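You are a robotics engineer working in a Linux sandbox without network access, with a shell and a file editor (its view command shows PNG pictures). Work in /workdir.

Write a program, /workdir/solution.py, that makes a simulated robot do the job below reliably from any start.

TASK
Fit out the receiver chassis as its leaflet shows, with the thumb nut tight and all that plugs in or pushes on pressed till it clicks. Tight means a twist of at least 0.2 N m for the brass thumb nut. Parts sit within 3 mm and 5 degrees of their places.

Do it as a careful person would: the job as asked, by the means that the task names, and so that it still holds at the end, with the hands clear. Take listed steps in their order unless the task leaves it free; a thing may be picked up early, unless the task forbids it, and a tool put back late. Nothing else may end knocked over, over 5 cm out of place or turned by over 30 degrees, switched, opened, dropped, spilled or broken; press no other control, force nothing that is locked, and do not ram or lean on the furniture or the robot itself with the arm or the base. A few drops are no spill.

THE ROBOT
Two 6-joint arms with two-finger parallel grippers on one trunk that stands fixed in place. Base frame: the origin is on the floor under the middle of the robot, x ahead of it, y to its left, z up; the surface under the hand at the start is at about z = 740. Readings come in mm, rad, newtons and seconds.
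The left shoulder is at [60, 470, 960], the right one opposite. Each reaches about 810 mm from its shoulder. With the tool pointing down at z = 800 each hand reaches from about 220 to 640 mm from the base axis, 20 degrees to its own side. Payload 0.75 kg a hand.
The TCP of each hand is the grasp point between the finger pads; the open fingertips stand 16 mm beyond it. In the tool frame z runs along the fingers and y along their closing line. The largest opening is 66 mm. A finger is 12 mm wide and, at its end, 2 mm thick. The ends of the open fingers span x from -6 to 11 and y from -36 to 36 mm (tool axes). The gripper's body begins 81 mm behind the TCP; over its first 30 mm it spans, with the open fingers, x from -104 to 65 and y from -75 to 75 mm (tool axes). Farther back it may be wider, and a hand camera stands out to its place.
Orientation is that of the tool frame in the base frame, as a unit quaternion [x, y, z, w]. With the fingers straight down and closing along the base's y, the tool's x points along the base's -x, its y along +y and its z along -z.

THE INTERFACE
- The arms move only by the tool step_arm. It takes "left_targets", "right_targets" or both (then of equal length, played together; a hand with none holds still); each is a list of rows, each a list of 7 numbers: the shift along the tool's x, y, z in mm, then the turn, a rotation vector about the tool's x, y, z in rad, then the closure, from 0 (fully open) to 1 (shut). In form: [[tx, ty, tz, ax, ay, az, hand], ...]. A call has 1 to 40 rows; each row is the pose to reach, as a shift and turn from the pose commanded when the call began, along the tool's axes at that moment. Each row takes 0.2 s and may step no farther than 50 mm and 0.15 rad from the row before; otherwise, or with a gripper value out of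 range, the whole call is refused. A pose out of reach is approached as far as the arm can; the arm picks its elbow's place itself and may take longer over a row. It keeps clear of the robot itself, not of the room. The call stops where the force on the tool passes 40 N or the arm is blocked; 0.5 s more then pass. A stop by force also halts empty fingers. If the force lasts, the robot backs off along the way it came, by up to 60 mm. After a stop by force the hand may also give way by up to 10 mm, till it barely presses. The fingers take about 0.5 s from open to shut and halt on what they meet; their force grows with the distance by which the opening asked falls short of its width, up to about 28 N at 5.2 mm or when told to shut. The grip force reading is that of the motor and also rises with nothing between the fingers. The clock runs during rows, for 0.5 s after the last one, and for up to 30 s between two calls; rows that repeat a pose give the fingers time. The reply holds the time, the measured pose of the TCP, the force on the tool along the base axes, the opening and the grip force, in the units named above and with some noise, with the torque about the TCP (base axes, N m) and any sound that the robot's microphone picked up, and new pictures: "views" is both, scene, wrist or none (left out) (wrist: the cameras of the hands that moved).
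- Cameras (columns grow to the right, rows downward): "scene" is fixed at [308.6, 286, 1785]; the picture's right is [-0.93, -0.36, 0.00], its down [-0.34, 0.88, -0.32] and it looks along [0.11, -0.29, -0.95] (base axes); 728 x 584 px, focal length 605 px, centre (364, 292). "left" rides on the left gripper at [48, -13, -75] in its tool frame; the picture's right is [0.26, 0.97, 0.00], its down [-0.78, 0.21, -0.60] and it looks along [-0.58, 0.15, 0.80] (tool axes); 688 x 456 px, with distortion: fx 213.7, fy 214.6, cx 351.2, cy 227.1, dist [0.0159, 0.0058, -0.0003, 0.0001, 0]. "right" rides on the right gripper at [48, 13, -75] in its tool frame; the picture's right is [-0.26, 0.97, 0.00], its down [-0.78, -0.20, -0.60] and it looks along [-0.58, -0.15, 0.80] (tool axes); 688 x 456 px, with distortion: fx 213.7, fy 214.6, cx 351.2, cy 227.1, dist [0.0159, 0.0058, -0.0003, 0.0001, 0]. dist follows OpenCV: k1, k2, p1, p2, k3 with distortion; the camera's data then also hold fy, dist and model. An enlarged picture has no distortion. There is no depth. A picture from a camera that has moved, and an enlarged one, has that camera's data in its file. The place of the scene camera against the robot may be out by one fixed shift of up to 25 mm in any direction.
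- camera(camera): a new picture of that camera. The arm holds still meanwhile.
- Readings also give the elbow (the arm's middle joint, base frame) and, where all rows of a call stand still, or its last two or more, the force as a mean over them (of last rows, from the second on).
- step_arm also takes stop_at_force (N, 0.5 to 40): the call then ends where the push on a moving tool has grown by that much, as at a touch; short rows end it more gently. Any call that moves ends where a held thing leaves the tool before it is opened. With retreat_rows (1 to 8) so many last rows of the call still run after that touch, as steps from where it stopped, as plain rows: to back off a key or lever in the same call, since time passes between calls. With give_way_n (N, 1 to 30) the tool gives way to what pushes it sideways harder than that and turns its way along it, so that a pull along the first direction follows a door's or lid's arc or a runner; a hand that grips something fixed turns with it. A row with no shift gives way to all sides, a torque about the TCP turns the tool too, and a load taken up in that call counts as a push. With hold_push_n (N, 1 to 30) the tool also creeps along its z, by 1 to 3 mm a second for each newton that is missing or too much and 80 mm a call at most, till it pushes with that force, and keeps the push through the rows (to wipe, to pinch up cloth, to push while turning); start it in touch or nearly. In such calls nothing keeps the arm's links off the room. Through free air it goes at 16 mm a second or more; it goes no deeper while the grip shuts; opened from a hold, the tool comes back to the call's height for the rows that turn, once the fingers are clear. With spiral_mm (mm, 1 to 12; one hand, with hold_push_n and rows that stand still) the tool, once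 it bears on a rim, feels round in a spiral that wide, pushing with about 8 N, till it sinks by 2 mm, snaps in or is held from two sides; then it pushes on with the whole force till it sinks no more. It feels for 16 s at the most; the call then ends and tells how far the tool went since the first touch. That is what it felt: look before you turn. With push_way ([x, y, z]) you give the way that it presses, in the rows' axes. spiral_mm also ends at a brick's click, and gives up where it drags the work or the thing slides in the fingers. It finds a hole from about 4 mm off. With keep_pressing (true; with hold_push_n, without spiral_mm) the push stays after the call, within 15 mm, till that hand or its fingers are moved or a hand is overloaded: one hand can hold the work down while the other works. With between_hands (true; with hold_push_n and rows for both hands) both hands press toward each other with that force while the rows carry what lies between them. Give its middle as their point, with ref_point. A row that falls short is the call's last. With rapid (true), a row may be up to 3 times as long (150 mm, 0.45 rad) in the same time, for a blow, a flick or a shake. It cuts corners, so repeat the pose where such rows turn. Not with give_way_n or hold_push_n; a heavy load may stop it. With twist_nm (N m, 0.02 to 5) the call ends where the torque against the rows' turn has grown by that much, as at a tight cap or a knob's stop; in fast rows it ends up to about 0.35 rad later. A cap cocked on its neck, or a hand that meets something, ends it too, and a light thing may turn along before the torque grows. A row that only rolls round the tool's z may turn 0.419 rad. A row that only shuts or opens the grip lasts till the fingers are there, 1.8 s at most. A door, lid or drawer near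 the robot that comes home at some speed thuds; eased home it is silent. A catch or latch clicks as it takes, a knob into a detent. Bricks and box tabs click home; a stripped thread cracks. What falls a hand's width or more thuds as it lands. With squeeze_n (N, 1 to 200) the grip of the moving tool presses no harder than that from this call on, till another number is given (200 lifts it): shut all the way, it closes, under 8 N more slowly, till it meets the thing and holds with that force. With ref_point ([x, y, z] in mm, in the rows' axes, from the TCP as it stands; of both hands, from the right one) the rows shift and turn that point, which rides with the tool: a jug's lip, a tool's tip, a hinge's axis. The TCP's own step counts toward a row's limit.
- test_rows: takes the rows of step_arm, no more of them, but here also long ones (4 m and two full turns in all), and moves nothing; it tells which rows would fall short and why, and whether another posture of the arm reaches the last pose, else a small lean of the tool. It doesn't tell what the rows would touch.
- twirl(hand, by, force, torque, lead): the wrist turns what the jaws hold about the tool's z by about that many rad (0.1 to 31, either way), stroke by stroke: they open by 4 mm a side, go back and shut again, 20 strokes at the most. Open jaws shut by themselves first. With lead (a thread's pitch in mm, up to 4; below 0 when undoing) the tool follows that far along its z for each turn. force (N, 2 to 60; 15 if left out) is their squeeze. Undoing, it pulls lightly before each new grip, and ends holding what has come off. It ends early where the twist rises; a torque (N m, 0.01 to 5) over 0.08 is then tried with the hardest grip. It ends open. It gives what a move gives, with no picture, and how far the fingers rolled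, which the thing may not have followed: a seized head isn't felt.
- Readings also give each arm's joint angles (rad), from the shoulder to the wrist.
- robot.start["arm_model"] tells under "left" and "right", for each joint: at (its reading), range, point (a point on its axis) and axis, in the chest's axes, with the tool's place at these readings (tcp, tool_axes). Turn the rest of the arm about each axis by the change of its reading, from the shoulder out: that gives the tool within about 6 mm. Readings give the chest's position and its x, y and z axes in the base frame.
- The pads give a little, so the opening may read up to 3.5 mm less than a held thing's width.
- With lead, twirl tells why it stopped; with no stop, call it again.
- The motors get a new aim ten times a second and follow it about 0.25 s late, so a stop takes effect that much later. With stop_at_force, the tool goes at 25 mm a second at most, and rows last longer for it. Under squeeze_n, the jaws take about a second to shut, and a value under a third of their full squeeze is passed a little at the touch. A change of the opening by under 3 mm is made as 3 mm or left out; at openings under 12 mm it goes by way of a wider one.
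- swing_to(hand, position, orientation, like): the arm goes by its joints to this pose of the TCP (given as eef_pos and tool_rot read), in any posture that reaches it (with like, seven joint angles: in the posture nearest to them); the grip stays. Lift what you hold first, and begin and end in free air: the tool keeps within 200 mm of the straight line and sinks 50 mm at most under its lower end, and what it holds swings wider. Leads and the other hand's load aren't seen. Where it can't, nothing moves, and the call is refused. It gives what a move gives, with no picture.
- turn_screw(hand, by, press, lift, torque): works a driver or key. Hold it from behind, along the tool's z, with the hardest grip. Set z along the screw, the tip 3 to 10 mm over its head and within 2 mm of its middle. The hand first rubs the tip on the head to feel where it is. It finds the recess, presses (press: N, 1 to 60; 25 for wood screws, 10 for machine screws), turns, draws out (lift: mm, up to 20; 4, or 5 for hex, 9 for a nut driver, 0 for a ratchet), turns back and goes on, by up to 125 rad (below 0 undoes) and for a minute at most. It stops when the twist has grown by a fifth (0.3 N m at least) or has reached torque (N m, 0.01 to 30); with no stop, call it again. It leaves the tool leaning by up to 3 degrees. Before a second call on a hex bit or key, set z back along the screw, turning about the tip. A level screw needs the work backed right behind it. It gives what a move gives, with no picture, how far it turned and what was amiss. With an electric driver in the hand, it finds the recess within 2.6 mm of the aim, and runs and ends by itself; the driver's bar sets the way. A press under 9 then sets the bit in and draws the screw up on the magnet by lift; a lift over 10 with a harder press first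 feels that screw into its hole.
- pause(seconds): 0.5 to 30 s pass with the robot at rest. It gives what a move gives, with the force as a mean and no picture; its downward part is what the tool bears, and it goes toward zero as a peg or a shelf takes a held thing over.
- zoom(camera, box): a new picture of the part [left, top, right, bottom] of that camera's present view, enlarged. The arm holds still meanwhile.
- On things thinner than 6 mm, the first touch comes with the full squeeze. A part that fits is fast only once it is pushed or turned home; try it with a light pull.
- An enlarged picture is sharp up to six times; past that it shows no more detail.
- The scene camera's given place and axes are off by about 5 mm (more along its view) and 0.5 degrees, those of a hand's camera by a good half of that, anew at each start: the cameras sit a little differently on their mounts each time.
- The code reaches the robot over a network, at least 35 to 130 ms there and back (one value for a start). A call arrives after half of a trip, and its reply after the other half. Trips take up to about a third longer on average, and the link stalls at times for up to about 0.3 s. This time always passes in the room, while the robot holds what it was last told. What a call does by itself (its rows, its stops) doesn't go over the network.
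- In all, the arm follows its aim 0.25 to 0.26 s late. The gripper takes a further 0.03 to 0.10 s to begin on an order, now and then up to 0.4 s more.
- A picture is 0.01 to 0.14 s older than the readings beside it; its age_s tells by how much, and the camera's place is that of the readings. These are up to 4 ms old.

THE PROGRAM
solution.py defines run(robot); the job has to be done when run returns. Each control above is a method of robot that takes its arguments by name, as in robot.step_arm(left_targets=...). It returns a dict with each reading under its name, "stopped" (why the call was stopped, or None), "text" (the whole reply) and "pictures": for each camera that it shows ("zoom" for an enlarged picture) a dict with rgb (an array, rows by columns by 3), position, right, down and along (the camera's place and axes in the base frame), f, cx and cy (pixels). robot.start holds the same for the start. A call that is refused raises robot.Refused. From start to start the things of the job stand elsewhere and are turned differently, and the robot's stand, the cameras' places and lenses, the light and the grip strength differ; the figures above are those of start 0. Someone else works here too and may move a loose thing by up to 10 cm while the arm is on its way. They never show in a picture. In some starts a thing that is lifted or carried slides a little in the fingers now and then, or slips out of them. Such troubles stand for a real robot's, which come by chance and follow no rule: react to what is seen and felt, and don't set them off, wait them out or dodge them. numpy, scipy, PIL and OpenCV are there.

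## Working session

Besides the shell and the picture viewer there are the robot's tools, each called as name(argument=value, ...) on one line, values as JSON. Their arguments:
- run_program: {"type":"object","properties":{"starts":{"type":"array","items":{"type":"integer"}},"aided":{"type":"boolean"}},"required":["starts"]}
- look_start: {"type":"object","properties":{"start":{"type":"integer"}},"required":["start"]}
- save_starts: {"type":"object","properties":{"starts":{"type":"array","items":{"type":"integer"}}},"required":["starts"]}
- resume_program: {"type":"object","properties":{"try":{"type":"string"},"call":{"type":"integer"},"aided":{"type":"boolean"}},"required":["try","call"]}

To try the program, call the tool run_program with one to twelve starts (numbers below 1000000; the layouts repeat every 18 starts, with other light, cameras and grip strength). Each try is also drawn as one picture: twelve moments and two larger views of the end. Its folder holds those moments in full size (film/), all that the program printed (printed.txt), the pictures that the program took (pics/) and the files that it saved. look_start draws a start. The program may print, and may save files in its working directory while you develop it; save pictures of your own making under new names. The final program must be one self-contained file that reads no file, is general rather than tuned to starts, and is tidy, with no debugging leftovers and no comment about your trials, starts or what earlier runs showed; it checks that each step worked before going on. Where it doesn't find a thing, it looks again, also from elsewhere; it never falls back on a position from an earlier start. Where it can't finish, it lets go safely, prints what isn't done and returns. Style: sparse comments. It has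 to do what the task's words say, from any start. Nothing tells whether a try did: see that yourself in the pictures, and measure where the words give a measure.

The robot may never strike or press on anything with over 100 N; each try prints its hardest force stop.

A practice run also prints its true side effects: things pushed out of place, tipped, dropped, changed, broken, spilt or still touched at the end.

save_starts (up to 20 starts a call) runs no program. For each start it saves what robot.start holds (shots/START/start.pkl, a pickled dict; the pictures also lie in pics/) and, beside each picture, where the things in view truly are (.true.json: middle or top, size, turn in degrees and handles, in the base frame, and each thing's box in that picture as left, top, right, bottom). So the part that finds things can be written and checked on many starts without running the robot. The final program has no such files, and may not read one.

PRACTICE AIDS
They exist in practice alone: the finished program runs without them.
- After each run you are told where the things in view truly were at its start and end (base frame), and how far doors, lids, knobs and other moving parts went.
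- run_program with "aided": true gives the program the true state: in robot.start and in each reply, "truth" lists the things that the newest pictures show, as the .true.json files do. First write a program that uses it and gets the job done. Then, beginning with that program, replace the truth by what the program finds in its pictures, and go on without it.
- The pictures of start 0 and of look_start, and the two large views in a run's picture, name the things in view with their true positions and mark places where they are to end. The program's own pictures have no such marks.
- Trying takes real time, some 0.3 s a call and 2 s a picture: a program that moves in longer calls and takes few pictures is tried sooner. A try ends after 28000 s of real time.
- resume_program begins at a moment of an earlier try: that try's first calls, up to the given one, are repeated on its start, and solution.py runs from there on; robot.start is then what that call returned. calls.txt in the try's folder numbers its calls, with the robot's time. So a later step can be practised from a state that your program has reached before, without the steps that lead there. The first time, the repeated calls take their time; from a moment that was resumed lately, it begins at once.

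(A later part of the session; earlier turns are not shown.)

```bash
cd /workdir; ls; wc -l src/*.py
```

```text
dev
pics
runs
shots
solution.py
src
start0
   73 src/a_head.py
  166 src/b_shapes.py
  135 src/c_models.py
  200 src/d_fit.py
  171 src/e_find.py
   59 src/f_chain.py
   85 src/g_hand.py
  240 src/h_arm.py
  141 src/i_world.py
  215 src/j_plan.py
  454 src/k_job.py
 1939 total
```

```bash
cd /workdir; cat src/a_head.py src/b_shapes.py src/c_models.py
```

```text
"""Fits out the receiver chassis as its leaflet shows."""
import re
from copy import copy
from functools import cached_property
from itertools import product

import cv2
import numpy as np
from scipy.linalg import block_diag
from scipy.ndimage import gaussian_filter1d, minimum_filter1d
from scipy.spatial import ConvexHull
from scipy.spatial.transform import Rotation

UP = np.array([0.0, 0.0, 1.0])
TABLE = 740.0


def turn(vector):
    return Rotation.from_rotvec(vector).as_matrix()


def turn_of(matrix):
    return Rotation.from_matrix(matrix).as_rotvec()


def about_y(angle):
    c, s = np.cos(angle), np.sin(angle)
    return np.array([[c, 0, s], [0, 1, 0], [-s, 0, c]])


def about_z(angle):
    c, s = np.cos(angle), np.sin(angle)
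    return np.array([[c, -s, 0], [s, c, 0], [0, 0, 1]])


def unit(v):
    return v / np.maximum(np.linalg.norm(v, axis=-1, keepdims=True), 1e-9)


def norm(v):
    return float(np.linalg.norm(v))


def pose(position=(0, 0, 0), axes=None):
    T = np.eye(4)
    T[:3, 3] = position
    if axes is not None:
        T[:3, :3] = axes
    return T


def inverse(T):
    return pose(-T[:3, :3].T @ T[:3, 3], T[:3, :3].T)


def apply(T, points):
    return np.asarray(points, float) @ T[:3, :3].T + T[:3, 3]


def nudged(T, twist):
    """T shifted by twist[:3] and turned about its own origin by twist[3:]."""
    return pose(T[:3, 3] + twist[:3], turn(twist[3:]) @ T[:3, :3])


def raised(T, height):
    return pose(T[:3, 3] + height * UP, T[:3, :3])


def gap(A, B):
    """The twist that takes B to A."""
    return np.r_[A[:3, 3] - B[:3, 3], turn_of(A[:3, :3] @ B[:3, :3].T)]


# ---------------------------------------------------------------- shapes

GREY = (128, 128, 128)


def shaded(colour, upward):
    return np.asarray(colour, float) * (0.72 + 0.28 * np.clip(upward, -0.5, 1))[..., None]


class Round:
    """A solid of revolution. Rows are (radius, height, colour of the band that ends there)."""

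    def __init__(self, *rows):
        self.r = np.array([row[0] for row in rows], float)
        self.z = np.array([row[1] for row in rows], float)
        self.colour = np.array([row[2] for row in rows[1:]], float)
        self.height, self.radius = self.z.max(), self.r.max()
        self.middle = np.array([0, 0, (self.height + self.z.min()) / 2])
        self.reach = np.hypot(self.radius, self.height - self.middle[2]) + 0.1

    @cached_property
    def field(self):
        """Distance by radius and height, with the space under any overhang counted as solid."""
        along = np.arange(0, len(self.r) - 0.9, 0.2)
        r, z = (np.interp(along, np.arange(len(v)), v) for v in (self.r, self.z))
        return np.hypot(np.maximum(np.arange(90)[:, None, None] - r, 0), np.maximum(np.arange(170)[:, None] - z, 0)).min(-1)

    @cached_property
    def rests(self):
        """The poses in which it lies still with its middle over the origin, the upright one first."""
        leans = np.radians(np.arange(181))
        heights = (np.outer(np.sin(leans), self.r) - np.outer(np.cos(leans), self.z - self.middle[2])).max(1)
        still = np.flatnonzero(heights == minimum_filter1d(heights, 25))
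        return [pose(heights[n] * UP, about_y(leans[n])) @ pose(-self.middle) for n in still]

    def distance(self, points):
        r, z = np.hypot(points[:, 0], points[:, 1]) + 0.5, points[:, 2] + 0.5
        return np.hypot(self.field[np.minimum(r, 89).astype(int), np.clip(z, 0, 169).astype(int)], np.minimum(z, 0))

    def hit(self, eye, rays, up):
        dr, dz = np.diff(self.r), np.diff(self.z)
        flat = np.abs(dz) < 1e-6
        slope = dr / np.where(flat, 1, dz)
        dx, dy, dh = rays[:, :1], rays[:, 1:2], rays[:, 2:]
        r_eye = self.r[:-1] + slope * (eye[2] - self.z[:-1])
        a = dx * dx + dy * dy - (slope * dh) ** 2
        b = eye[0] * dx + eye[1] * dy - r_eye * slope * dh
        c = eye[0] ** 2 + eye[1] ** 2 - r_eye ** 2
        with np.errstate(all="ignore"):
            t = (-b - np.sign(dz) * np.sqrt(b * b - a * c)) / a
            share = (eye[2] + t * dh - self.z[:-1]) / dz
            tf = (self.z[:-1][flat] - eye[2]) / dh
            t[:, flat] = tf
            share[:, flat] = (np.hypot(eye[0] + tf * dx, eye[1] + tf * dy) - self.r[:-1][flat]) / dr[flat]
            t = np.where((share >= 0) & (share <= 1) & (t > 0), t, np.inf)
        band, t = t.argmin(1), t.min(1)
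        outward = unit(eye[:2] + np.minimum(t, 1e4)[:, None] * rays[:, :2]) @ up[:2]
        return t, shaded(self.colour[band], (dz[band] * outward - dr[band] * up[2]) / np.hypot(dr, dz)[band])

    def edges(self, eye, spacing):
        """Points and tangents along the rims and the outline, and the profile place of each."""
        points, tangents, places = [], [], []
        for i, (r, z) in enumerate(zip(self.r, self.z)):
            n = int(np.clip(2 * np.pi * r / spacing, 8, 72)) if r else 0
            a = (np.arange(n) + 0.37 * i) * 2 * np.pi / max(n, 1)
            points.append(np.c_[r * np.cos(a), r * np.sin(a), np.full(n, z)])
            tangents.append(np.c_[-np.sin(a), np.cos(a), np.zeros(n)])
            places.append(np.full(n, float(i)))
        far, side = np.hypot(eye[0], eye[1]), np.arctan2(eye[1], eye[0])
        for i, (dr, dz) in enumerate(zip(np.diff(self.r), np.diff(self.z))):
            r_eye = self.r[i] + dr / dz * (eye[2] - self.z[i]) if dz > 1.5 else np.inf
            if abs(r_eye) >= far:
                continue
            n = int(np.clip(dz / spacing, 1, 20))
            s = (np.arange(n) + 0.5) / n
            for a in side + np.arccos(r_eye / far) * np.array([-1, 1]):
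                r = self.r[i] + s * dr
                points.append(np.c_[r * np.cos(a), r * np.sin(a), self.z[i] + s * dz])
                tangents.append(np.tile(unit(np.array([dr * np.cos(a), dr * np.sin(a), dz])), (n, 1)))
                places.append(i + s)
        return np.vstack(points), np.vstack(tangents), np.concatenate(places)


class Block:
    """A convex solid round its corners. It hides things; its own edges aren't used."""

    def __init__(self, corners, colour):
        self.corners, self.colour = np.array(corners, float), colour
        self.planes = np.unique(ConvexHull(self.corners).equations.round(6), axis=0)
        self.middle = (self.corners.min(0) + self.corners.max(0)) / 2
        self.reach = np.linalg.norm(self.corners - self.middle, axis=1).max()

    def distance(self, points):
        return np.maximum((points @ self.planes[:, :3].T + self.planes[:, 3]).max(1), 0)

    def hit(self, eye, rays, up):
        rate = rays @ self.planes[:, :3].T
        t = -(self.planes[:, :3] @ eye + self.planes[:, 3]) / np.where(rate == 0, 1e-12, rate)
        enter = np.where(rate < 0, t, -np.inf)
        first, last = enter.max(1), np.where(rate >= 0, t, np.inf).min(1)
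        colours = shaded(self.colour, self.planes[:, :3] @ up)[enter.argmax(1)]
        return np.where((first < last) & (first > 0), first, np.inf), colours


def box(x, y, z):
    return [(a, b, c) for a in x for b in y for c in z]


def standing(doubt):
    return np.array([doubt, doubt, 1e-2, 1e-4, 1e-4])


class Body:
    """A shape at a place. Its doubt holds the spreads of its shift (mm) and of its lean (rad) about the pivot height."""

    def __init__(self, kind, shape, place, doubt=None):
        self.kind, self.shape, self.place, self.doubt = kind, shape, place, doubt
        self.seat, self.pivot, self.home, self.hidden, self.worth = None, 0.0, False, False, 1.0

    @property
    def outside(self):
        return GLASS.get(self.kind, self.shape)

    @property
    def foot(self):
        return self.place[:3, 3]

    @property
    def axes(self):
        return self.place[:3, :3]

    @property
    def middle(self):
        return apply(self.place, self.outside.middle)

    @property
    def top(self):
        return self.foot[2] + (self.outside.r * norm(self.axes[2, :2]) + self.outside.z * self.axes[2, 2]).max()

    @property
    def fallen(self):
        return self.axes[2, 2] < 0.9

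    def on_table(self, doubt):
        """The doubt of a place on the table that is known to so many mm."""
        return standing(doubt) if abs(self.axes[2, 2]) > 0.9 else np.array([0.3, doubt, doubt, doubt / 20, 0.02])


def cast(eye, rays, bodies):
    """Depth, colour and body number of what each ray meets first."""
    depth = np.full(len(rays), 1e4)
    colour = np.tile(np.array(GREY, float), (len(rays), 1))
    owner = np.full(len(rays), -1)
    for number, body in enumerate(bodies):
        to_middle = apply(body.place, body.shape.middle) - eye
        along = rays @ to_middle
        near = np.flatnonzero((to_middle @ to_middle - along ** 2 < body.shape.reach ** 2)
                              & (along > -body.shape.reach) & (along - body.shape.reach < depth))
        if len(near):
            t, c = body.shape.hit((eye - body.foot) @ body.axes, rays[near] @ body.axes, body.axes[2])
            first = t < depth[near]
            near = near[first]
            depth[near], colour[near], owner[near] = t[first], c[first], number
    return depth, colour, owner


# ---------------------------------------------------------------- the kit

BLACK, BROWN, CREAM, STEEL = (52, 49, 47), (72, 48, 36), (225, 214, 190), (145, 145, 143)
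RED, YELLOW, GREEN, BLUE = (170, 52, 40), (232, 176, 38), (60, 122, 70), (55, 80, 150)
COPPER, BRASS, WIRE = (140, 68, 26), (128, 88, 22), (105, 42, 12)
MIRROR, MICA, SHEEN, DECK_GREY = (72, 68, 62), (152, 152, 150), (130, 114, 97), (135, 128, 120)

DECK = 46.0
SOCKETS = {
    "long": (-64, 130, (127, 38, 30)), "medium": (-64, 82, (162, 124, 26)), "short": (-64, 34, (41, 89, 51)),
    "ECH3": (0, 74, (100, 33, 28)), "IF1": (0, 22, (141, 81, 47)), "EF1": (0, -30, None),
    "IF2": (0, -82, (141, 81, 47)), "EF2": (0, -134, None),
    "volts": (64, 44, (178, 166, 147)), "EL3": (64, -14, (40, 37, 38)), "32uF": (64, -72, (39, 58, 114)),
    "AZ1": (64, -130, (149, 120, 55)),
}
SHAFTS = {"volume": (-66, -24), "tone": (-66, -76), "tuning": (-66, -130)}
POST = (60.5, 109.8)


def socket_shape(ring):
    start = [(19.6, 0, ring), (16.8, 0, ring)] if ring else [(16.8, 0, BROWN)]
    return Round(*start, (16.8, 12.5, BROWN), (14.8, 14, BROWN), (13.1, 12.2, BROWN), (13.1, 2, (55, 30, 16)),
                 (10.9, 2, (40, 24, 14)), (0, 2, ring or (50, 32, 22)))


def chassis_bodies(place):
    """The bare chassis; place is the middle of its deck."""
    x, y = 97.5, 160.0
    post = Round((27, 0, BLACK), (27, 0.4, BLACK), (9, 0.4, (39, 36, 34)), (9, 20, CREAM), (6.5, 24, CREAM),
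                 (2.5, 24, CREAM), (2.5, 52, (205, 190, 170)), (1.8, 52.5, SHEEN), (0, 52.5, SHEEN))
    shaft = Round((6, 0, BRASS), (6, 3.1, BRASS), (3, 3.1, BRASS), (3, 13.1, SHEEN), (1.6, 14.3, SHEEN), (0, 14.3, SHEEN))
    bodies = [Body("deck", Block(box((-x, x), (-y, y), (-40, -0.05)), DECK_GREY), place),
              Body("vanes", Block(box((-23.5, 16.5), (101, 154), (0, 31)), (110, 108, 108)), place),
              Body("post", post, place @ pose((*POST, 0)))]
    bodies += [Body(name, socket_shape(s[2]), place @ pose((*s[:2], 0))) for name, s in SOCKETS.items()]
    return bodies + [Body(name, shaft, place @ pose((*s, 0))) for name, s in SHAFTS.items()]


def surroundings(place):
    """What to keep away from: the leaflet that leans behind the chassis, the kit that lies to its left, and the robot's trunk."""
    leaflet = box((190, 330), (-228, 208), (-DECK,)) + box((335,), (-228, 208), (220,))
    return [Body("leaflet", Block(leaflet, GREY), place),
            Body("other kit", Block(box((-125, 200), (392, 700), (-DECK, 25)), GREY), place),
            Body("trunk", Block(box((-200, 200), (-620, 620), (TABLE, 890)), GREY), pose())]


def plug_foot(colour, collar=14.8):
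    return [(0, 0, colour), (11.8, 0, colour), (12.6, 0.8, colour), (12.6, 12.1, colour), (collar, 12.1, colour), (collar, 20.6, colour)]


def coil(colour):
    return Round(*plug_foot(colour), (13.8, 22, colour), (11.8, 22, colour), (11.8, 28, colour), (12.4, 28, colour), (12.4, 42.3, COPPER),
                 (11.8, 42.3, colour), (11.8, 56.9, colour), (11, 58, colour), (3.8, 58, colour), (0, 58, BLACK))


def can(colour, radius, height):
    return Round(*plug_foot(BLACK, radius), (radius, 21.3, BLACK), (radius, height - 3.3, colour), (radius - 3.2, height, colour),
                 (5, height, colour), (0, height, SHEEN))


def bulb(belly, middle, neck, height, colour):
    return Round(*plug_foot(BLACK), (12.7, 21.7, BLACK), (belly - 1.8, middle - 13, colour), (belly, middle, colour),
                 (belly - 0.8, middle + 8, colour), (11.3, neck, colour), (11, height - 8.7, MIRROR), (9.8, height - 5.2, MIRROR),
                 (5.6, height - 1.4, MIRROR), (0, height, MIRROR))


def clear_tube(height):
    """What shows of a clear tube: its foot and the works inside the glass."""
    return Round(*plug_foot(BLACK), (13.2, 22, BLACK), (6.8, 22, MIRROR), (6.8, 29.2, STEEL), (10.4, 29.2, MICA), (10.4, 29.6, MICA),
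                 (6.8, 29.6, MICA), (6.8, height - 18.3, STEEL), (10.4, height - 18.3, MICA), (10.4, height - 17.9, MICA),
                 (0, height - 17.9, MICA), (0, height - 7.1, STEEL), (10.6, height - 7.1, STEEL), (8, height - 2.3, (122, 115, 110)),
                 (0, height - 2.3, SHEEN))


def knob(colour, radius):
    return Round((0, 0, colour), (radius, 0, colour), (radius, 2.3, colour), (radius - 2.1, 3, colour), (radius - 2, 15.7, colour),
                 (radius - 2.6, 17.9, colour), (radius - 5, 17.9, colour), (0, 17.9, (138, 96, 28)))


SHAPES = {
    "transformer": Round((11, 0, WIRE), (26.5, 0, WIRE), (28, 3, WIRE), (28, 7, WIRE), (28, 21.2, (215, 195, 105)), (28, 23.8, WIRE),
                         (26.7, 27, WIRE), (24, 28, WIRE), (13, 28, WIRE), (10.8, 26.6, WIRE), (10.8, 0, (45, 22, 10))),
    "plate": Round((3, 0, STEEL), (21.9, 0, STEEL), (21.9, 2.5, STEEL), (8.8, 2.5, (126, 116, 105)), (8.8, 12, (175, 175, 170)),
                   (4, 12, (127, 116, 103)), (3, 10.5, SHEEN), (3, 0, (55, 52, 46))),
    "nut": Round((3, 0, BRASS), (8, 0, BRASS), (8, 6, BRASS), (12.2, 6, BRASS), (12.2, 13.8, BRASS), (11.5, 15, BRASS),
                 (3, 15, (114, 74, 13)), (3, 0, (55, 36, 11))),
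    "black knob": knob((46, 44, 42), 11.9), "brown knob": knob((68, 44, 34), 17.9),
    "voltage plug": Round(*plug_foot(CREAM), (13.5, 21.8, CREAM), (12.5, 21.8, CREAM), (12.5, 35.8, CREAM), (0, 35.8, CREAM)),
    "red coil": coil(RED), "yellow coil": coil(YELLOW), "green coil": coil(GREEN),
    "copper can": can((130, 64, 26), 16.8, 70), "capacitor": can(BLUE, 15.7, 76),
    "short tube": clear_tube(76), "tall tube": clear_tube(104),
    "screen": Round((18, 0, STEEL), (19.6, 0, STEEL), (19.6, 8, (118, 120, 122)), (18.6, 9, (175, 168, 162)), (18.6, 79.5, STEEL), (17, 82.2, STEEL),
                    (8.7, 82.5, (172, 146, 120)), (8.7, 40, (85, 80, 75)), (0, 40, (70, 66, 62))),
    "red tube": bulb(16.3, 46.5, 69, 84, (123, 40, 30)), "yellow tube": bulb(17.6, 52, 76, 92, (139, 111, 47)),
}
GLASS = {"short tube": bulb(15, 44, 62, 76, MICA), "tall tube": bulb(19.5, 58, 88, 104, MICA)}

# Width where a part is gripped, and heights above its foot that suit the fingertips, the best first.
GRIPS = {
    "transformer": (56, (9, 13)), "plate": (18, (4.5,)), "nut": (24.4, (5,)), "black knob": (20, (5,)), "brown knob": (32, (5,)),
    "voltage plug": (25.4, (23.5,)), "red coil": (24, (34, 42)), "yellow coil": (24, (34, 42)), "green coil": (24, (34, 42)),
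    "copper can": (34, (44, 52)), "capacitor": (32, (50, 58)), "screen": (39, (60, 67)),
    "short tube": (23, (60,)), "tall tube": (23, (86,)), "red tube": (23, (67,)), "yellow tube": (23, (76,)),
}
# Width and height of the places where a part is wider than near by, so that it can be gripped there from any side.
COLLAR = (29.6, 16)
WAISTS = {
    "transformer": [(56, 14)], "plate": [(44, 1)], "nut": [(24.4, 10), (24.4, 4)], "black knob": [(23, 3)], "brown knob": [(35, 3)],
    "copper can": [(34, 35), (34, 16)], "capacitor": [(32, 38), (32, 16)], "screen": [(37, 41), (39, 8)],
    "short tube": [(30, 46), COLLAR], "tall tube": [(39, 60), COLLAR], "red tube": [(32.6, 48), COLLAR], "yellow tube": [(35, 54), COLLAR],
}
# Height of a part's foot above the deck where it first meets its seat, where it rests, and where it is home.
LEVELS = {"transformer": (24, 1, 1), "plate": (52.5, 29, 29), "nut": (52.5, 47.5, 41),
          "black knob": (14, 5.3, 4), "brown knob": (14, 5.3, 4), "screen": (78, 1.8, 0.5)}
SEATS = {"post": POST, **SHAFTS, **{name: socket[:2] for name, socket in SOCKETS.items()}}
STEPS = [
    [("transformer", "post")], [("plate", "post")], [("nut", "post")],
    [("black knob", "volume"), ("black knob", "tone"), ("brown knob", "tuning")],
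    [("voltage plug", "volts"), ("green coil", "short"), ("yellow coil", "medium"), ("red coil", "long")],
    [("capacitor", "32uF"), ("copper can", "IF2"), ("copper can", "IF1")],
    [("short tube", "EF1"), ("short tube", "EF2")],
    [("screen", "EF1"), ("screen", "EF2")],
    [("tall tube", "EL3"), ("yellow tube", "AZ1"), ("red tube", "ECH3")],
]


def fallen_rests(kind):
    """The poses in which a part can lie and has to be stood up. The transformer is the same either way up."""
    return GLASS.get(kind, SHAPES[kind]).rests[1:2 if kind == "transformer" else None]


def levels(kind):
    return LEVELS.get(kind, (13, 3.3, 2))
```

```bash
cd /workdir; cat src/d_fit.py src/e_find.py
```

```text
# ---------------------------------------------------------------- fitting shapes to pictures

class View:
    """A picture with its lens. Camera axes are right, down and along."""

    def __init__(self, picture):
        self.rgb = cv2.GaussianBlur(np.asarray(picture["rgb"], np.float32), (0, 0), 0.7)
        self.f = np.array([picture["f"], picture.get("fy") or picture["f"]], float)
        self.dist = np.zeros(5) if picture.get("dist") is None else np.asarray(picture["dist"], float)
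        self.centre = np.array([picture["cx"], picture["cy"]], float) - (0 if self.dist.any() else 0.5)
        self.size = np.array(self.rgb.shape[1::-1])
        u, _, v = np.linalg.svd(np.column_stack([picture["right"], picture["down"], picture["along"]]))
        self.given = pose(picture["position"], u @ v)
        self.hidden = np.zeros(self.rgb.shape[:2], np.uint8)

    def pixels(self, points):
        xy = points[..., :2] / np.maximum(points[..., 2:], 1e-3)
        x, y = xy[..., 0], xy[..., 1]
        k1, k2, p1, p2, k3 = self.dist
        r2 = np.minimum(x * x + y * y, 5.0)
        bent = xy * (1 + r2 * (k1 + r2 * (k2 + r2 * k3)))[..., None]
        bent += np.stack([2 * p1 * x * y + p2 * (r2 + 2 * x * x), p1 * (r2 + 2 * y * y) + 2 * p2 * x * y], -1)
        return bent * self.f + self.centre

    def rays(self, pixels):
        ray = np.concatenate([(pixels - self.centre) / self.f, np.ones(pixels.shape[:-1] + (1,))], -1)
        for _ in range(8 if self.dist.any() else 0):
            ray[..., :2] += 0.8 * (pixels - self.pixels(ray)) / self.f
        return unit(ray)

    def slopes(self, points):
        """How the pixels change with the points: (n, 2, 3)."""
        return np.stack([self.pixels(points + d) - self.pixels(points - d) for d in 0.05 * np.eye(3)], -1) / 0.1

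    def shows(self, points, margin=3):
        pixels = self.pixels(points)
        inside = (points[..., 2] > 15) & ((pixels > margin) & (pixels < self.size - 1 - margin)).all(-1)
        pixels = np.clip(pixels, 0, self.size - 1).astype(int)
        return inside & ((self.hidden[pixels[..., 1], pixels[..., 0]] == 0) | (margin < 0))

    def sample(self, pixels):
        grid = pixels.reshape(len(pixels), -1, 2).astype(np.float32)
        values = cv2.remap(self.rgb, grid, None, cv2.INTER_LINEAR, borderMode=cv2.BORDER_REPLICATE)
        return values.reshape(pixels.shape[:-1] + (3,))


class Outline:
    """The edges of the chosen bodies that a view should show, with the change of colour across each."""

    def __init__(self, view, camera, bodies, chosen, spacing=5.0):
        eye, to_camera = camera[:3, 3], inverse(camera)
        parts = [[np.zeros((0, 3))], [np.zeros((0, 3))], [np.zeros(0)], [np.zeros(0, int)]]
        for number in chosen:
            body = bodies[number]
            if not isinstance(body.shape, Round):
                continue
            middle = apply(to_camera @ body.place, body.shape.middle)
            span = body.shape.reach / max(middle[2], 1) * view.f[0] * 2
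            if middle[2] < -body.shape.reach or (middle[2] > body.shape.reach and not view.shows(middle, -span)):
                continue
            local, tangent, place = body.shape.edges(apply(inverse(body.place), eye), spacing * norm(middle) / view.f[0])
            for store, values in zip(parts, (local, tangent @ body.axes.T, place, np.full(len(local), number))):
                store.append(values)
        local, tangent, place, owner = (np.concatenate(p) for p in parts)
        self.view, self.local, self.profile, self.owner = view, local, place, owner
        points = apply(to_camera, self.world(bodies))
        keep = np.flatnonzero(view.shows(points))
        points, slopes = points[keep], view.slopes(points[keep])
        way = unit(np.einsum("nij,nj->ni", slopes, tangent[keep] @ camera[:3, :3]))
        normal = np.c_[-way[:, 1], way[:, 0]]
        across = np.einsum("nij,nj->ni", np.linalg.pinv(slopes), normal)

        def look(index, offset):
            both = np.vstack([points[index] + offset * across[index], points[index] - offset * across[index]])
            return [v.reshape(2, len(index), *v.shape[1:]) for v in cast(eye, unit(both) @ camera[:3, :3].T, bodies)]

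        seen = np.arange(len(keep))
        seen = seen[look(seen, 0.1)[0].max(0) > np.linalg.norm(points, axis=1) - 0.3]
        depth, colour, hit = look(seen, 1.3)
        step = colour[0] - colour[1]
        strong = np.linalg.norm(step, axis=1) > 28
        distance = np.linalg.norm(points[seen], axis=1)
        brink = (hit[0] != hit[1]) & (hit == owner[keep[seen]]).any(0)
        good = (strong | brink) & (depth.min(0) > distance - 8)
        pale = (colour.min((0, 2)) > 80) & view.dist.any()       # seen from near by, shade decides which side is the brighter
        self.step = np.where((strong & ~pale)[:, None], unit(step), 0)[good]
        self.normal = normal[seen[good]]
        keep = keep[seen[good]]
        self.local, self.profile, self.owner = local[keep], place[keep], owner[keep]

    def world(self, bodies):
        places = np.array([body.place for body in bodies])[self.owner]
        return np.einsum("nij,nj->ni", places[:, :3, :3], self.local) + places[:, :3, 3]

    def strength(self, pixels, offsets):
        """How much the picture looks like each edge, at these offsets along its normal."""
        along = np.c_[self.normal[:, 1], -self.normal[:, 0]][:, None]
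        grid = pixels[:, None] + offsets[None, :, None] * self.normal[:, None]
        half = 0.8 * self.normal[:, None]
        change = sum(self.view.sample(grid + k * along + half) - self.view.sample(grid + k * along - half)
                     for k in (-1.5, 0, 1.5)) / 3
        size = np.linalg.norm(change, axis=-1)
        match = np.einsum("nsc,nc->ns", change, self.step)
        return np.where(self.step.any(1)[:, None], 1.6 * match - 0.6 * size, 0.7 * size)

    def measure(self, pixels, reach):
        """Offset to the likeliest edge within reach, and the trust in it."""
        pitch = max(0.5, reach / 16)
        offsets = np.arange(-reach - pitch, reach + 1.5 * pitch, pitch)
        s = self.strength(pixels, offsets)
        peak = (s[:, 1:-1] >= s[:, :-2]) & (s[:, 1:-1] > s[:, 2:]) & (s[:, 1:-1] > 3)
        worth = np.where(peak, s[:, 1:-1] / (np.abs(s[:, 1:-1]) + 12), 0)
        best = (worth * np.exp(-1.0 * (offsets[1:-1] / reach) ** 2)).argmax(1)
        rows = np.arange(len(s))
        a, b, c = s[rows, best], s[rows, best + 1], s[rows, best + 2]
        fine = np.clip(0.5 * (a - c) / np.minimum(a - 2 * b + c, -1e-6), -0.5, 0.5)
        return offsets[best + 1] + fine * pitch, worth[rows, best]


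def lean_axes(body):
    """The twists that a body's five freedoms stand for: three shifts and two leans."""
    B = np.zeros((6, 5))
    B[:3, :3], B[3:, 3:] = body.axes, body.axes[:, :2]
    B[:3, 3:] = body.pivot * np.c_[body.axes[:, 1], -body.axes[:, 0]]
    return B


class Fit:
    """Moves the camera and the bodies in doubt till the edges of the chosen ones lie on those of the view.

    The bodies stay as they are; places tells where they fit. A carried body moves with the camera.
    """

    def __init__(self, view, camera, spread, bodies, chosen, reaches, start=None, doubts=None, carried=None):
        self.view, self.given, self.bodies = view, bodies, [copy(body) for body in bodies]
        doubts = {bodies.index(body): (doubts or {}).get(body, body.doubt) for body in chosen}
        chosen, carried = list(doubts), bodies.index(carried) if carried else None
        loose = [n for n in chosen if doubts[n] is not None]
        slot = {n: slice(6 + 5 * i, 11 + 5 * i) for i, n in enumerate(loose)}
        bases = {n: lean_axes(bodies[n]) for n in loose}
        prior = block_diag(np.linalg.inv(spread), *[np.diag(doubts[n] ** -2.0) for n in loose])
        state = np.zeros(len(prior))
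        if start is not None:
            state[:6] = gap(start, camera)

        def place():
            self.camera = nudged(camera, state[:6])
            for n in loose:
                moved = nudged(bodies[n].place, bases[n] @ state[slot[n]])
                self.bodies[n].place = self.camera @ inverse(camera) @ moved if n == carried else moved

        place()
        for reach in reaches:
            outline = Outline(view, self.camera, self.bodies, chosen)
            for _ in range(2):
                J, miss, trust = self.rows(outline, reach, slot, bases, len(state), carried)
                share = 1 / (1 + np.bincount(outline.owner, trust, len(bodies)) / 25)[outline.owner]
                step = np.zeros(len(state))
                for _ in range(5):
                    weight = trust * share / (1 + ((miss - J @ step) / max(reach / 3, 0.7)) ** 2) ** 2 / max(reach / 4, 0.6) ** 2
                    information = J.T @ (J * weight[:, None]) + prior
                    step = np.linalg.solve(information, J.T @ (weight * miss) - prior @ state)
                state += step
                place()
        self.owner, self.agree = outline.owner, np.minimum(trust / 0.5, 1) * np.exp(-0.5 * ((miss - J @ step) / 0.9) ** 2)
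        self.spread = np.linalg.inv(information)[:6, :6]
        self.places = {body: fitted.place for body, fitted in zip(bodies, self.bodies)}

    def edges_of(self, bodies):
        return np.isin(self.owner, [self.given.index(body) for body in bodies])

    def count(self, bodies):
        return int(self.edges_of(bodies).sum())

    def support(self, bodies):
        """The share of these bodies' edges that the picture bears out."""
        return float(self.agree[self.edges_of(bodies)].sum()) / max(self.count(bodies), 1)

    def rows(self, outline, reach, slot, bases, size, carried):
        J = np.zeros((len(outline.owner), size))
        if not len(J):
            return J, np.zeros(0), np.zeros(0)
        world = outline.world(self.bodies)
        points = apply(inverse(self.camera), world)
        miss, trust = outline.measure(outline.view.pixels(points), reach)
        pull = np.einsum("ni,nij->nj", outline.normal, outline.view.slopes(points)) @ self.camera[:3, :3].T
        J[:, :6] = -np.c_[pull, np.cross(world - self.camera[:3, 3], pull)] * (outline.owner != carried)[:, None]
        for n in slot:
            own = outline.owner == n
            J[own, slot[n]] = np.c_[pull[own], np.cross(world[own] - self.bodies[n].foot, pull[own])] @ bases[n]
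        return J, miss, trust


def spreads(shift, turn_by):
    return np.diag(np.r_[np.broadcast_to(shift, 3), np.broadcast_to(turn_by, 3)] ** 2.0)


FIXED = spreads(1e-3, 1e-6)


# ---------------------------------------------------------------- searching a picture

LEAST_WORTH, PLAIN_WORTH = 0.62, 0.95


def tints(rgb):
    """Brightness and hue, scaled so that a distance of one is a plain difference."""
    log = np.log(np.asarray(rgb, np.float32) + 14)
    chroma = np.stack([log[..., 0] - log[..., 1], (log[..., 0] + log[..., 1]) / 2 - log[..., 2]], -1)
    chroma /= 0.13 + 0.22 * np.linalg.norm(chroma, axis=-1, keepdims=True)
    return np.concatenate([log.mean(-1, keepdims=True) / 0.42, chroma], -1).astype(np.float32)


def alike(a, b):
    d = a - b
    return np.exp(-0.5 * np.einsum("...c,...c->...", d, d))


def in_strips(function, picture, height=150, rim=10):
    """Works through a big picture in overlapping strips, to spare memory."""
    return np.concatenate([function(picture[max(top - rim, 0):top + height + rim])[min(top, rim):][:height]
                           for top in range(0, len(picture), height)])


def ridge_maps(rgb):
    """For eight directions, how near each pixel is to an edge that faces that way, from 0 to 255."""
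    log = cv2.GaussianBlur(np.log(rgb + 14).astype(np.float32), (0, 0), 0.8)
    dx, dy = cv2.Sobel(log, -1, 1, 0, scale=0.125), cv2.Sobel(log, -1, 0, 1, scale=0.125)
    xx, yy, xy = (dx * dx).sum(-1), (dy * dy).sum(-1), (dx * dy).sum(-1)
    size, angle = np.sqrt(xx + yy), 0.5 * np.arctan2(2 * xy, xx - yy)
    strength = size ** 2 / (size ** 2 + 0.035 ** 2)
    maps = [(255 * strength * np.clip(np.cos(2 * (angle - k * np.pi / 8)) * 3 - 2, 0, 1)).round().astype(np.uint8) for k in range(8)]
    return np.dstack([cv2.GaussianBlur(cv2.dilate(m, np.ones((3, 3))), (0, 0), 1.0) for m in maps])


class Search:
    """Scores places for a set of bodies by the colours that they would show there."""

    def __init__(self, view, camera):
        self.view, self.camera = view, camera
        points = apply(inverse(camera), grid((300, 720), (-340, 400), 10, TABLE))
        table = np.median(view.sample(view.pixels(points[view.shows(points)])[None]), axis=(0, 1))
        self.tints = in_strips(lambda rgb: tints(cv2.GaussianBlur(rgb, (0, 0), 1.0) * (128 / table)), view.rgb)
        self.table = tints(GREY)
        self.ridges = in_strips(lambda rgb: ridge_maps(rgb * (128 / table)), view.rgb)

    def pattern(self, bodies, pitch, most):
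        """Points on and round the bodies, the tint of each, and which of them lie on the bodies."""
        eye, main = self.camera[:3, 3], bodies[0]
        middle = apply(main.place, main.shape.middle)
        way = unit(middle - eye)
        right = unit(np.cross(way, [1.0, 0.1, 0.2]))
        steps = np.arange(-main.shape.reach - 8, main.shape.reach + 8, pitch)
        plane = (middle + steps[:, None, None] * right + steps[None, :, None] * np.cross(way, right)).reshape(-1, 3)
        rays = unit(plane - eye)
        depth, colour, owner = cast(eye, rays, bodies)
        inside = (owner >= 0).reshape(len(steps), -1).astype(np.uint8)
        away = cv2.distanceTransform(1 - inside, cv2.DIST_L2, 3).ravel() * pitch
        _, band = np.unique(np.round(colour / 12), axis=0, return_inverse=True)
        groups = [np.flatnonzero((band.ravel() == b) & (owner >= 0)) for b in np.unique(band)]
        groups = [g[np.linspace(0, len(g) - 1, min(most, (len(g) + 1) // 2)).astype(int)] for g in groups if len(g)]
        ring = np.flatnonzero((away > 3) & (away < 6.5))
        picks = np.concatenate(groups + [ring[np.linspace(0, len(ring) - 1, 18).astype(int)]])
        points = np.where(owner[:, None] >= 0, eye + rays * depth[:, None], plane)
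        return points[picks], tints(colour[picks]), owner[picks] >= 0

    def scores(self, pattern, shifts):
        if len(shifts) > 600:
            return np.concatenate([self.scores(pattern, some) for some in np.array_split(shifts, len(shifts) // 500 + 1)])
        points, wanted, inside = pattern
        local = apply(inverse(self.camera), points)[None] + (shifts @ self.camera[:3, :3])[:, None]
        pixels = self.view.pixels(local.astype(np.float32)).astype(np.float32)
        seen = cv2.remap(self.tints, pixels, None, cv2.INTER_LINEAR, borderValue=tuple(map(float, self.table)))
        own, table = alike(seen, wanted), alike(seen, self.table)
        distinct = 1 - alike(wanted[inside], self.table)
        gain = ((own - table)[:, inside] @ distinct) / (distinct @ distinct)
        return gain * (0.5 + 0.5 * own[:, inside].mean(1)) * (0.6 + 0.4 * table[:, ~inside].mean(1))

    def edge_scores(self, body, shifts, most):
        outline = Outline(self.view, self.camera, [body], [0])
        if len(outline.owner) < 8:
            return np.zeros(len(shifts))
        picks = np.linspace(0, len(outline.owner) - 1, min(most, len(outline.owner))).astype(int)
        local = apply(inverse(self.camera), outline.world([body])[picks])[None] + (shifts @ self.camera[:3, :3])[:, None]
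        pixels = np.clip(self.view.pixels(local), 0, self.view.size - 1).round().astype(int)
        way = np.round(np.arctan2(outline.normal[picks, 1], outline.normal[picks, 0]) * 8 / np.pi).astype(int) % 8
        return self.ridges[pixels[..., 1], pixels[..., 0], way].mean(1) / 255

    def chassis(self, place, bodies):
        """The best place for the chassis with the bodies that it carries."""
        points, wanted, inside = self.pattern(bodies, 3, 10)
        points, place = apply(inverse(place), points), pose((550, 0, TABLE + DECK))
        for span, pitch, angles in (((150, 260), 6, np.arange(-30, 31, 3)), ((7, 7), 1.5, np.arange(-2.5, 2.6, 0.5))):
            shifts = grid((-span[0], span[0]), (-span[1], span[1]), pitch)
            turned = [nudged(place, np.r_[0, 0, 0, angle * UP]) for angle in np.radians(angles)]
            scores = np.array([self.scores((apply(T, points), wanted, inside), shifts) for T in turned])
            angle, shift = np.unravel_index(scores.argmax(), scores.shape)
            place = nudged(turned[angle], np.r_[shifts[shift], 0, 0, 0])
        return place

    def candidates(self, kind, rest, places, count):
        """The best poses on the table for a part that rests so, with their colour scores."""
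        lying = abs(rest[2, 2]) < 0.9
        poses = [pose(axes=about_z(yaw)) @ rest for yaw in np.radians(np.arange(0, 360, 12 if lying else 360))]
        cell = np.clip((self.camera[2, 3] - TABLE) / 5, 50, 110) * (1 + lying)
        cells, score = np.floor(places[:, :2] / cell) @ [1, 1000], np.zeros((len(poses), len(places)))
        for own in [np.flatnonzero(cells == number) for number in np.unique(cells)]:
            middle = places[own].mean(0)
            for n, turned in enumerate(poses):
                body, shifts = Body(kind, SHAPES[kind], pose(middle) @ turned), places[own] - middle
                score[n, own] = self.scores(self.pattern([body], 2.0, 7), shifts) + self.edge_scores(body, shifts, 50)
        found = []
        while len(found) < count and score.max(initial=0) > 0.02:
            n, best = np.unravel_index(score.argmax(), score.shape)
            body, shifts = Body(kind, SHAPES[kind], pose(places[best]) @ poses[n]), grid((-4, 4), (-4, 4), 0.8)
            colour = self.scores(self.pattern([body], 1.5, 20), shifts)
            fine = (colour + self.edge_scores(body, shifts, 200)).argmax()
            found.append((colour[fine], pose(shifts[fine]) @ body.place))
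            same_way = [turned[:3, 2] @ body.axes[:, 2] > 0 for turned in poses]
            score[np.ix_(same_way, np.linalg.norm(places - places[best], axis=1) < 14)] = 0
        return found

    def offers(self, kind, rest, places, count, known):
        """Bodies fitted at the best places, each with the worth of its fit."""
        found = []
        for colour, place in self.candidates(kind, rest, places, count):
            body = Body(kind, SHAPES[kind], place)
            fit = Fit(self.view, self.camera, FIXED, known + [body], [body], (5, 2.5), None, {body: body.on_table(3)})
            body.place, body.doubt = fit.places[body], body.on_table(1)
            body.worth = fit.support([body]) * min(1, fit.count([body]) / 40) + 0.6 * max(colour, 0.15) - 0.05 * body.fallen
            body.why = (fit.support([body]), colour)
            found.append(body)
        return found


def grid(x, y, pitch, z=0.0):
    X, Y = np.meshgrid(np.arange(x[0], x[1] + 0.01, pitch), np.arange(y[0], y[1] + 0.01, pitch))
    return np.c_[X.ravel(), Y.ravel(), np.full(X.size, z)]


def same(body, other, within):
    return body.kind == other.kind and body.axes[:, 2] @ other.axes[:, 2] > 0.8 and norm(body.middle - other.middle) < within


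def find_parts(search, places, wanted, known, before=(), ruled_out=(), fallen=False):
    """The wanted kinds of part among the places, as bodies; known are the bodies already accounted for.

    A part is likelier to be as it was before. With fallen, those that don't plainly stand are sought in other poses too.
    """
    def rank(body):
        return body.worth + 0.3 * any(same(body, other, 8) for other in before)

    def best(least):
        found = []
        for body in sorted((body for body in offers if rank(body) > least), key=rank, reverse=True):
            free = all(norm((other.middle - body.middle)[:2]) > 22 for other in known + found if other.kind in SHAPES)
            needed = sum(other.kind == body.kind for other in found) < wanted.count(body.kind)
            if free and needed and not any(same(body, other, 15) for other in ruled_out):
                found.append(body)
        return found

    kinds = sorted(set(wanted))
    offers = [body for kind in kinds for body in search.offers(kind, np.eye(4), places, 4 + 2 * wanted.count(kind), known)]
    plain = [body.kind for body in best(PLAIN_WORTH)]
    for kind in kinds:
        if fallen and plain.count(kind) < wanted.count(kind):
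            offers += [body for rest in fallen_rests(kind) for body in search.offers(kind, rest, places, 6, known)]
    search.all = offers
    return best(LEAST_WORTH)
```

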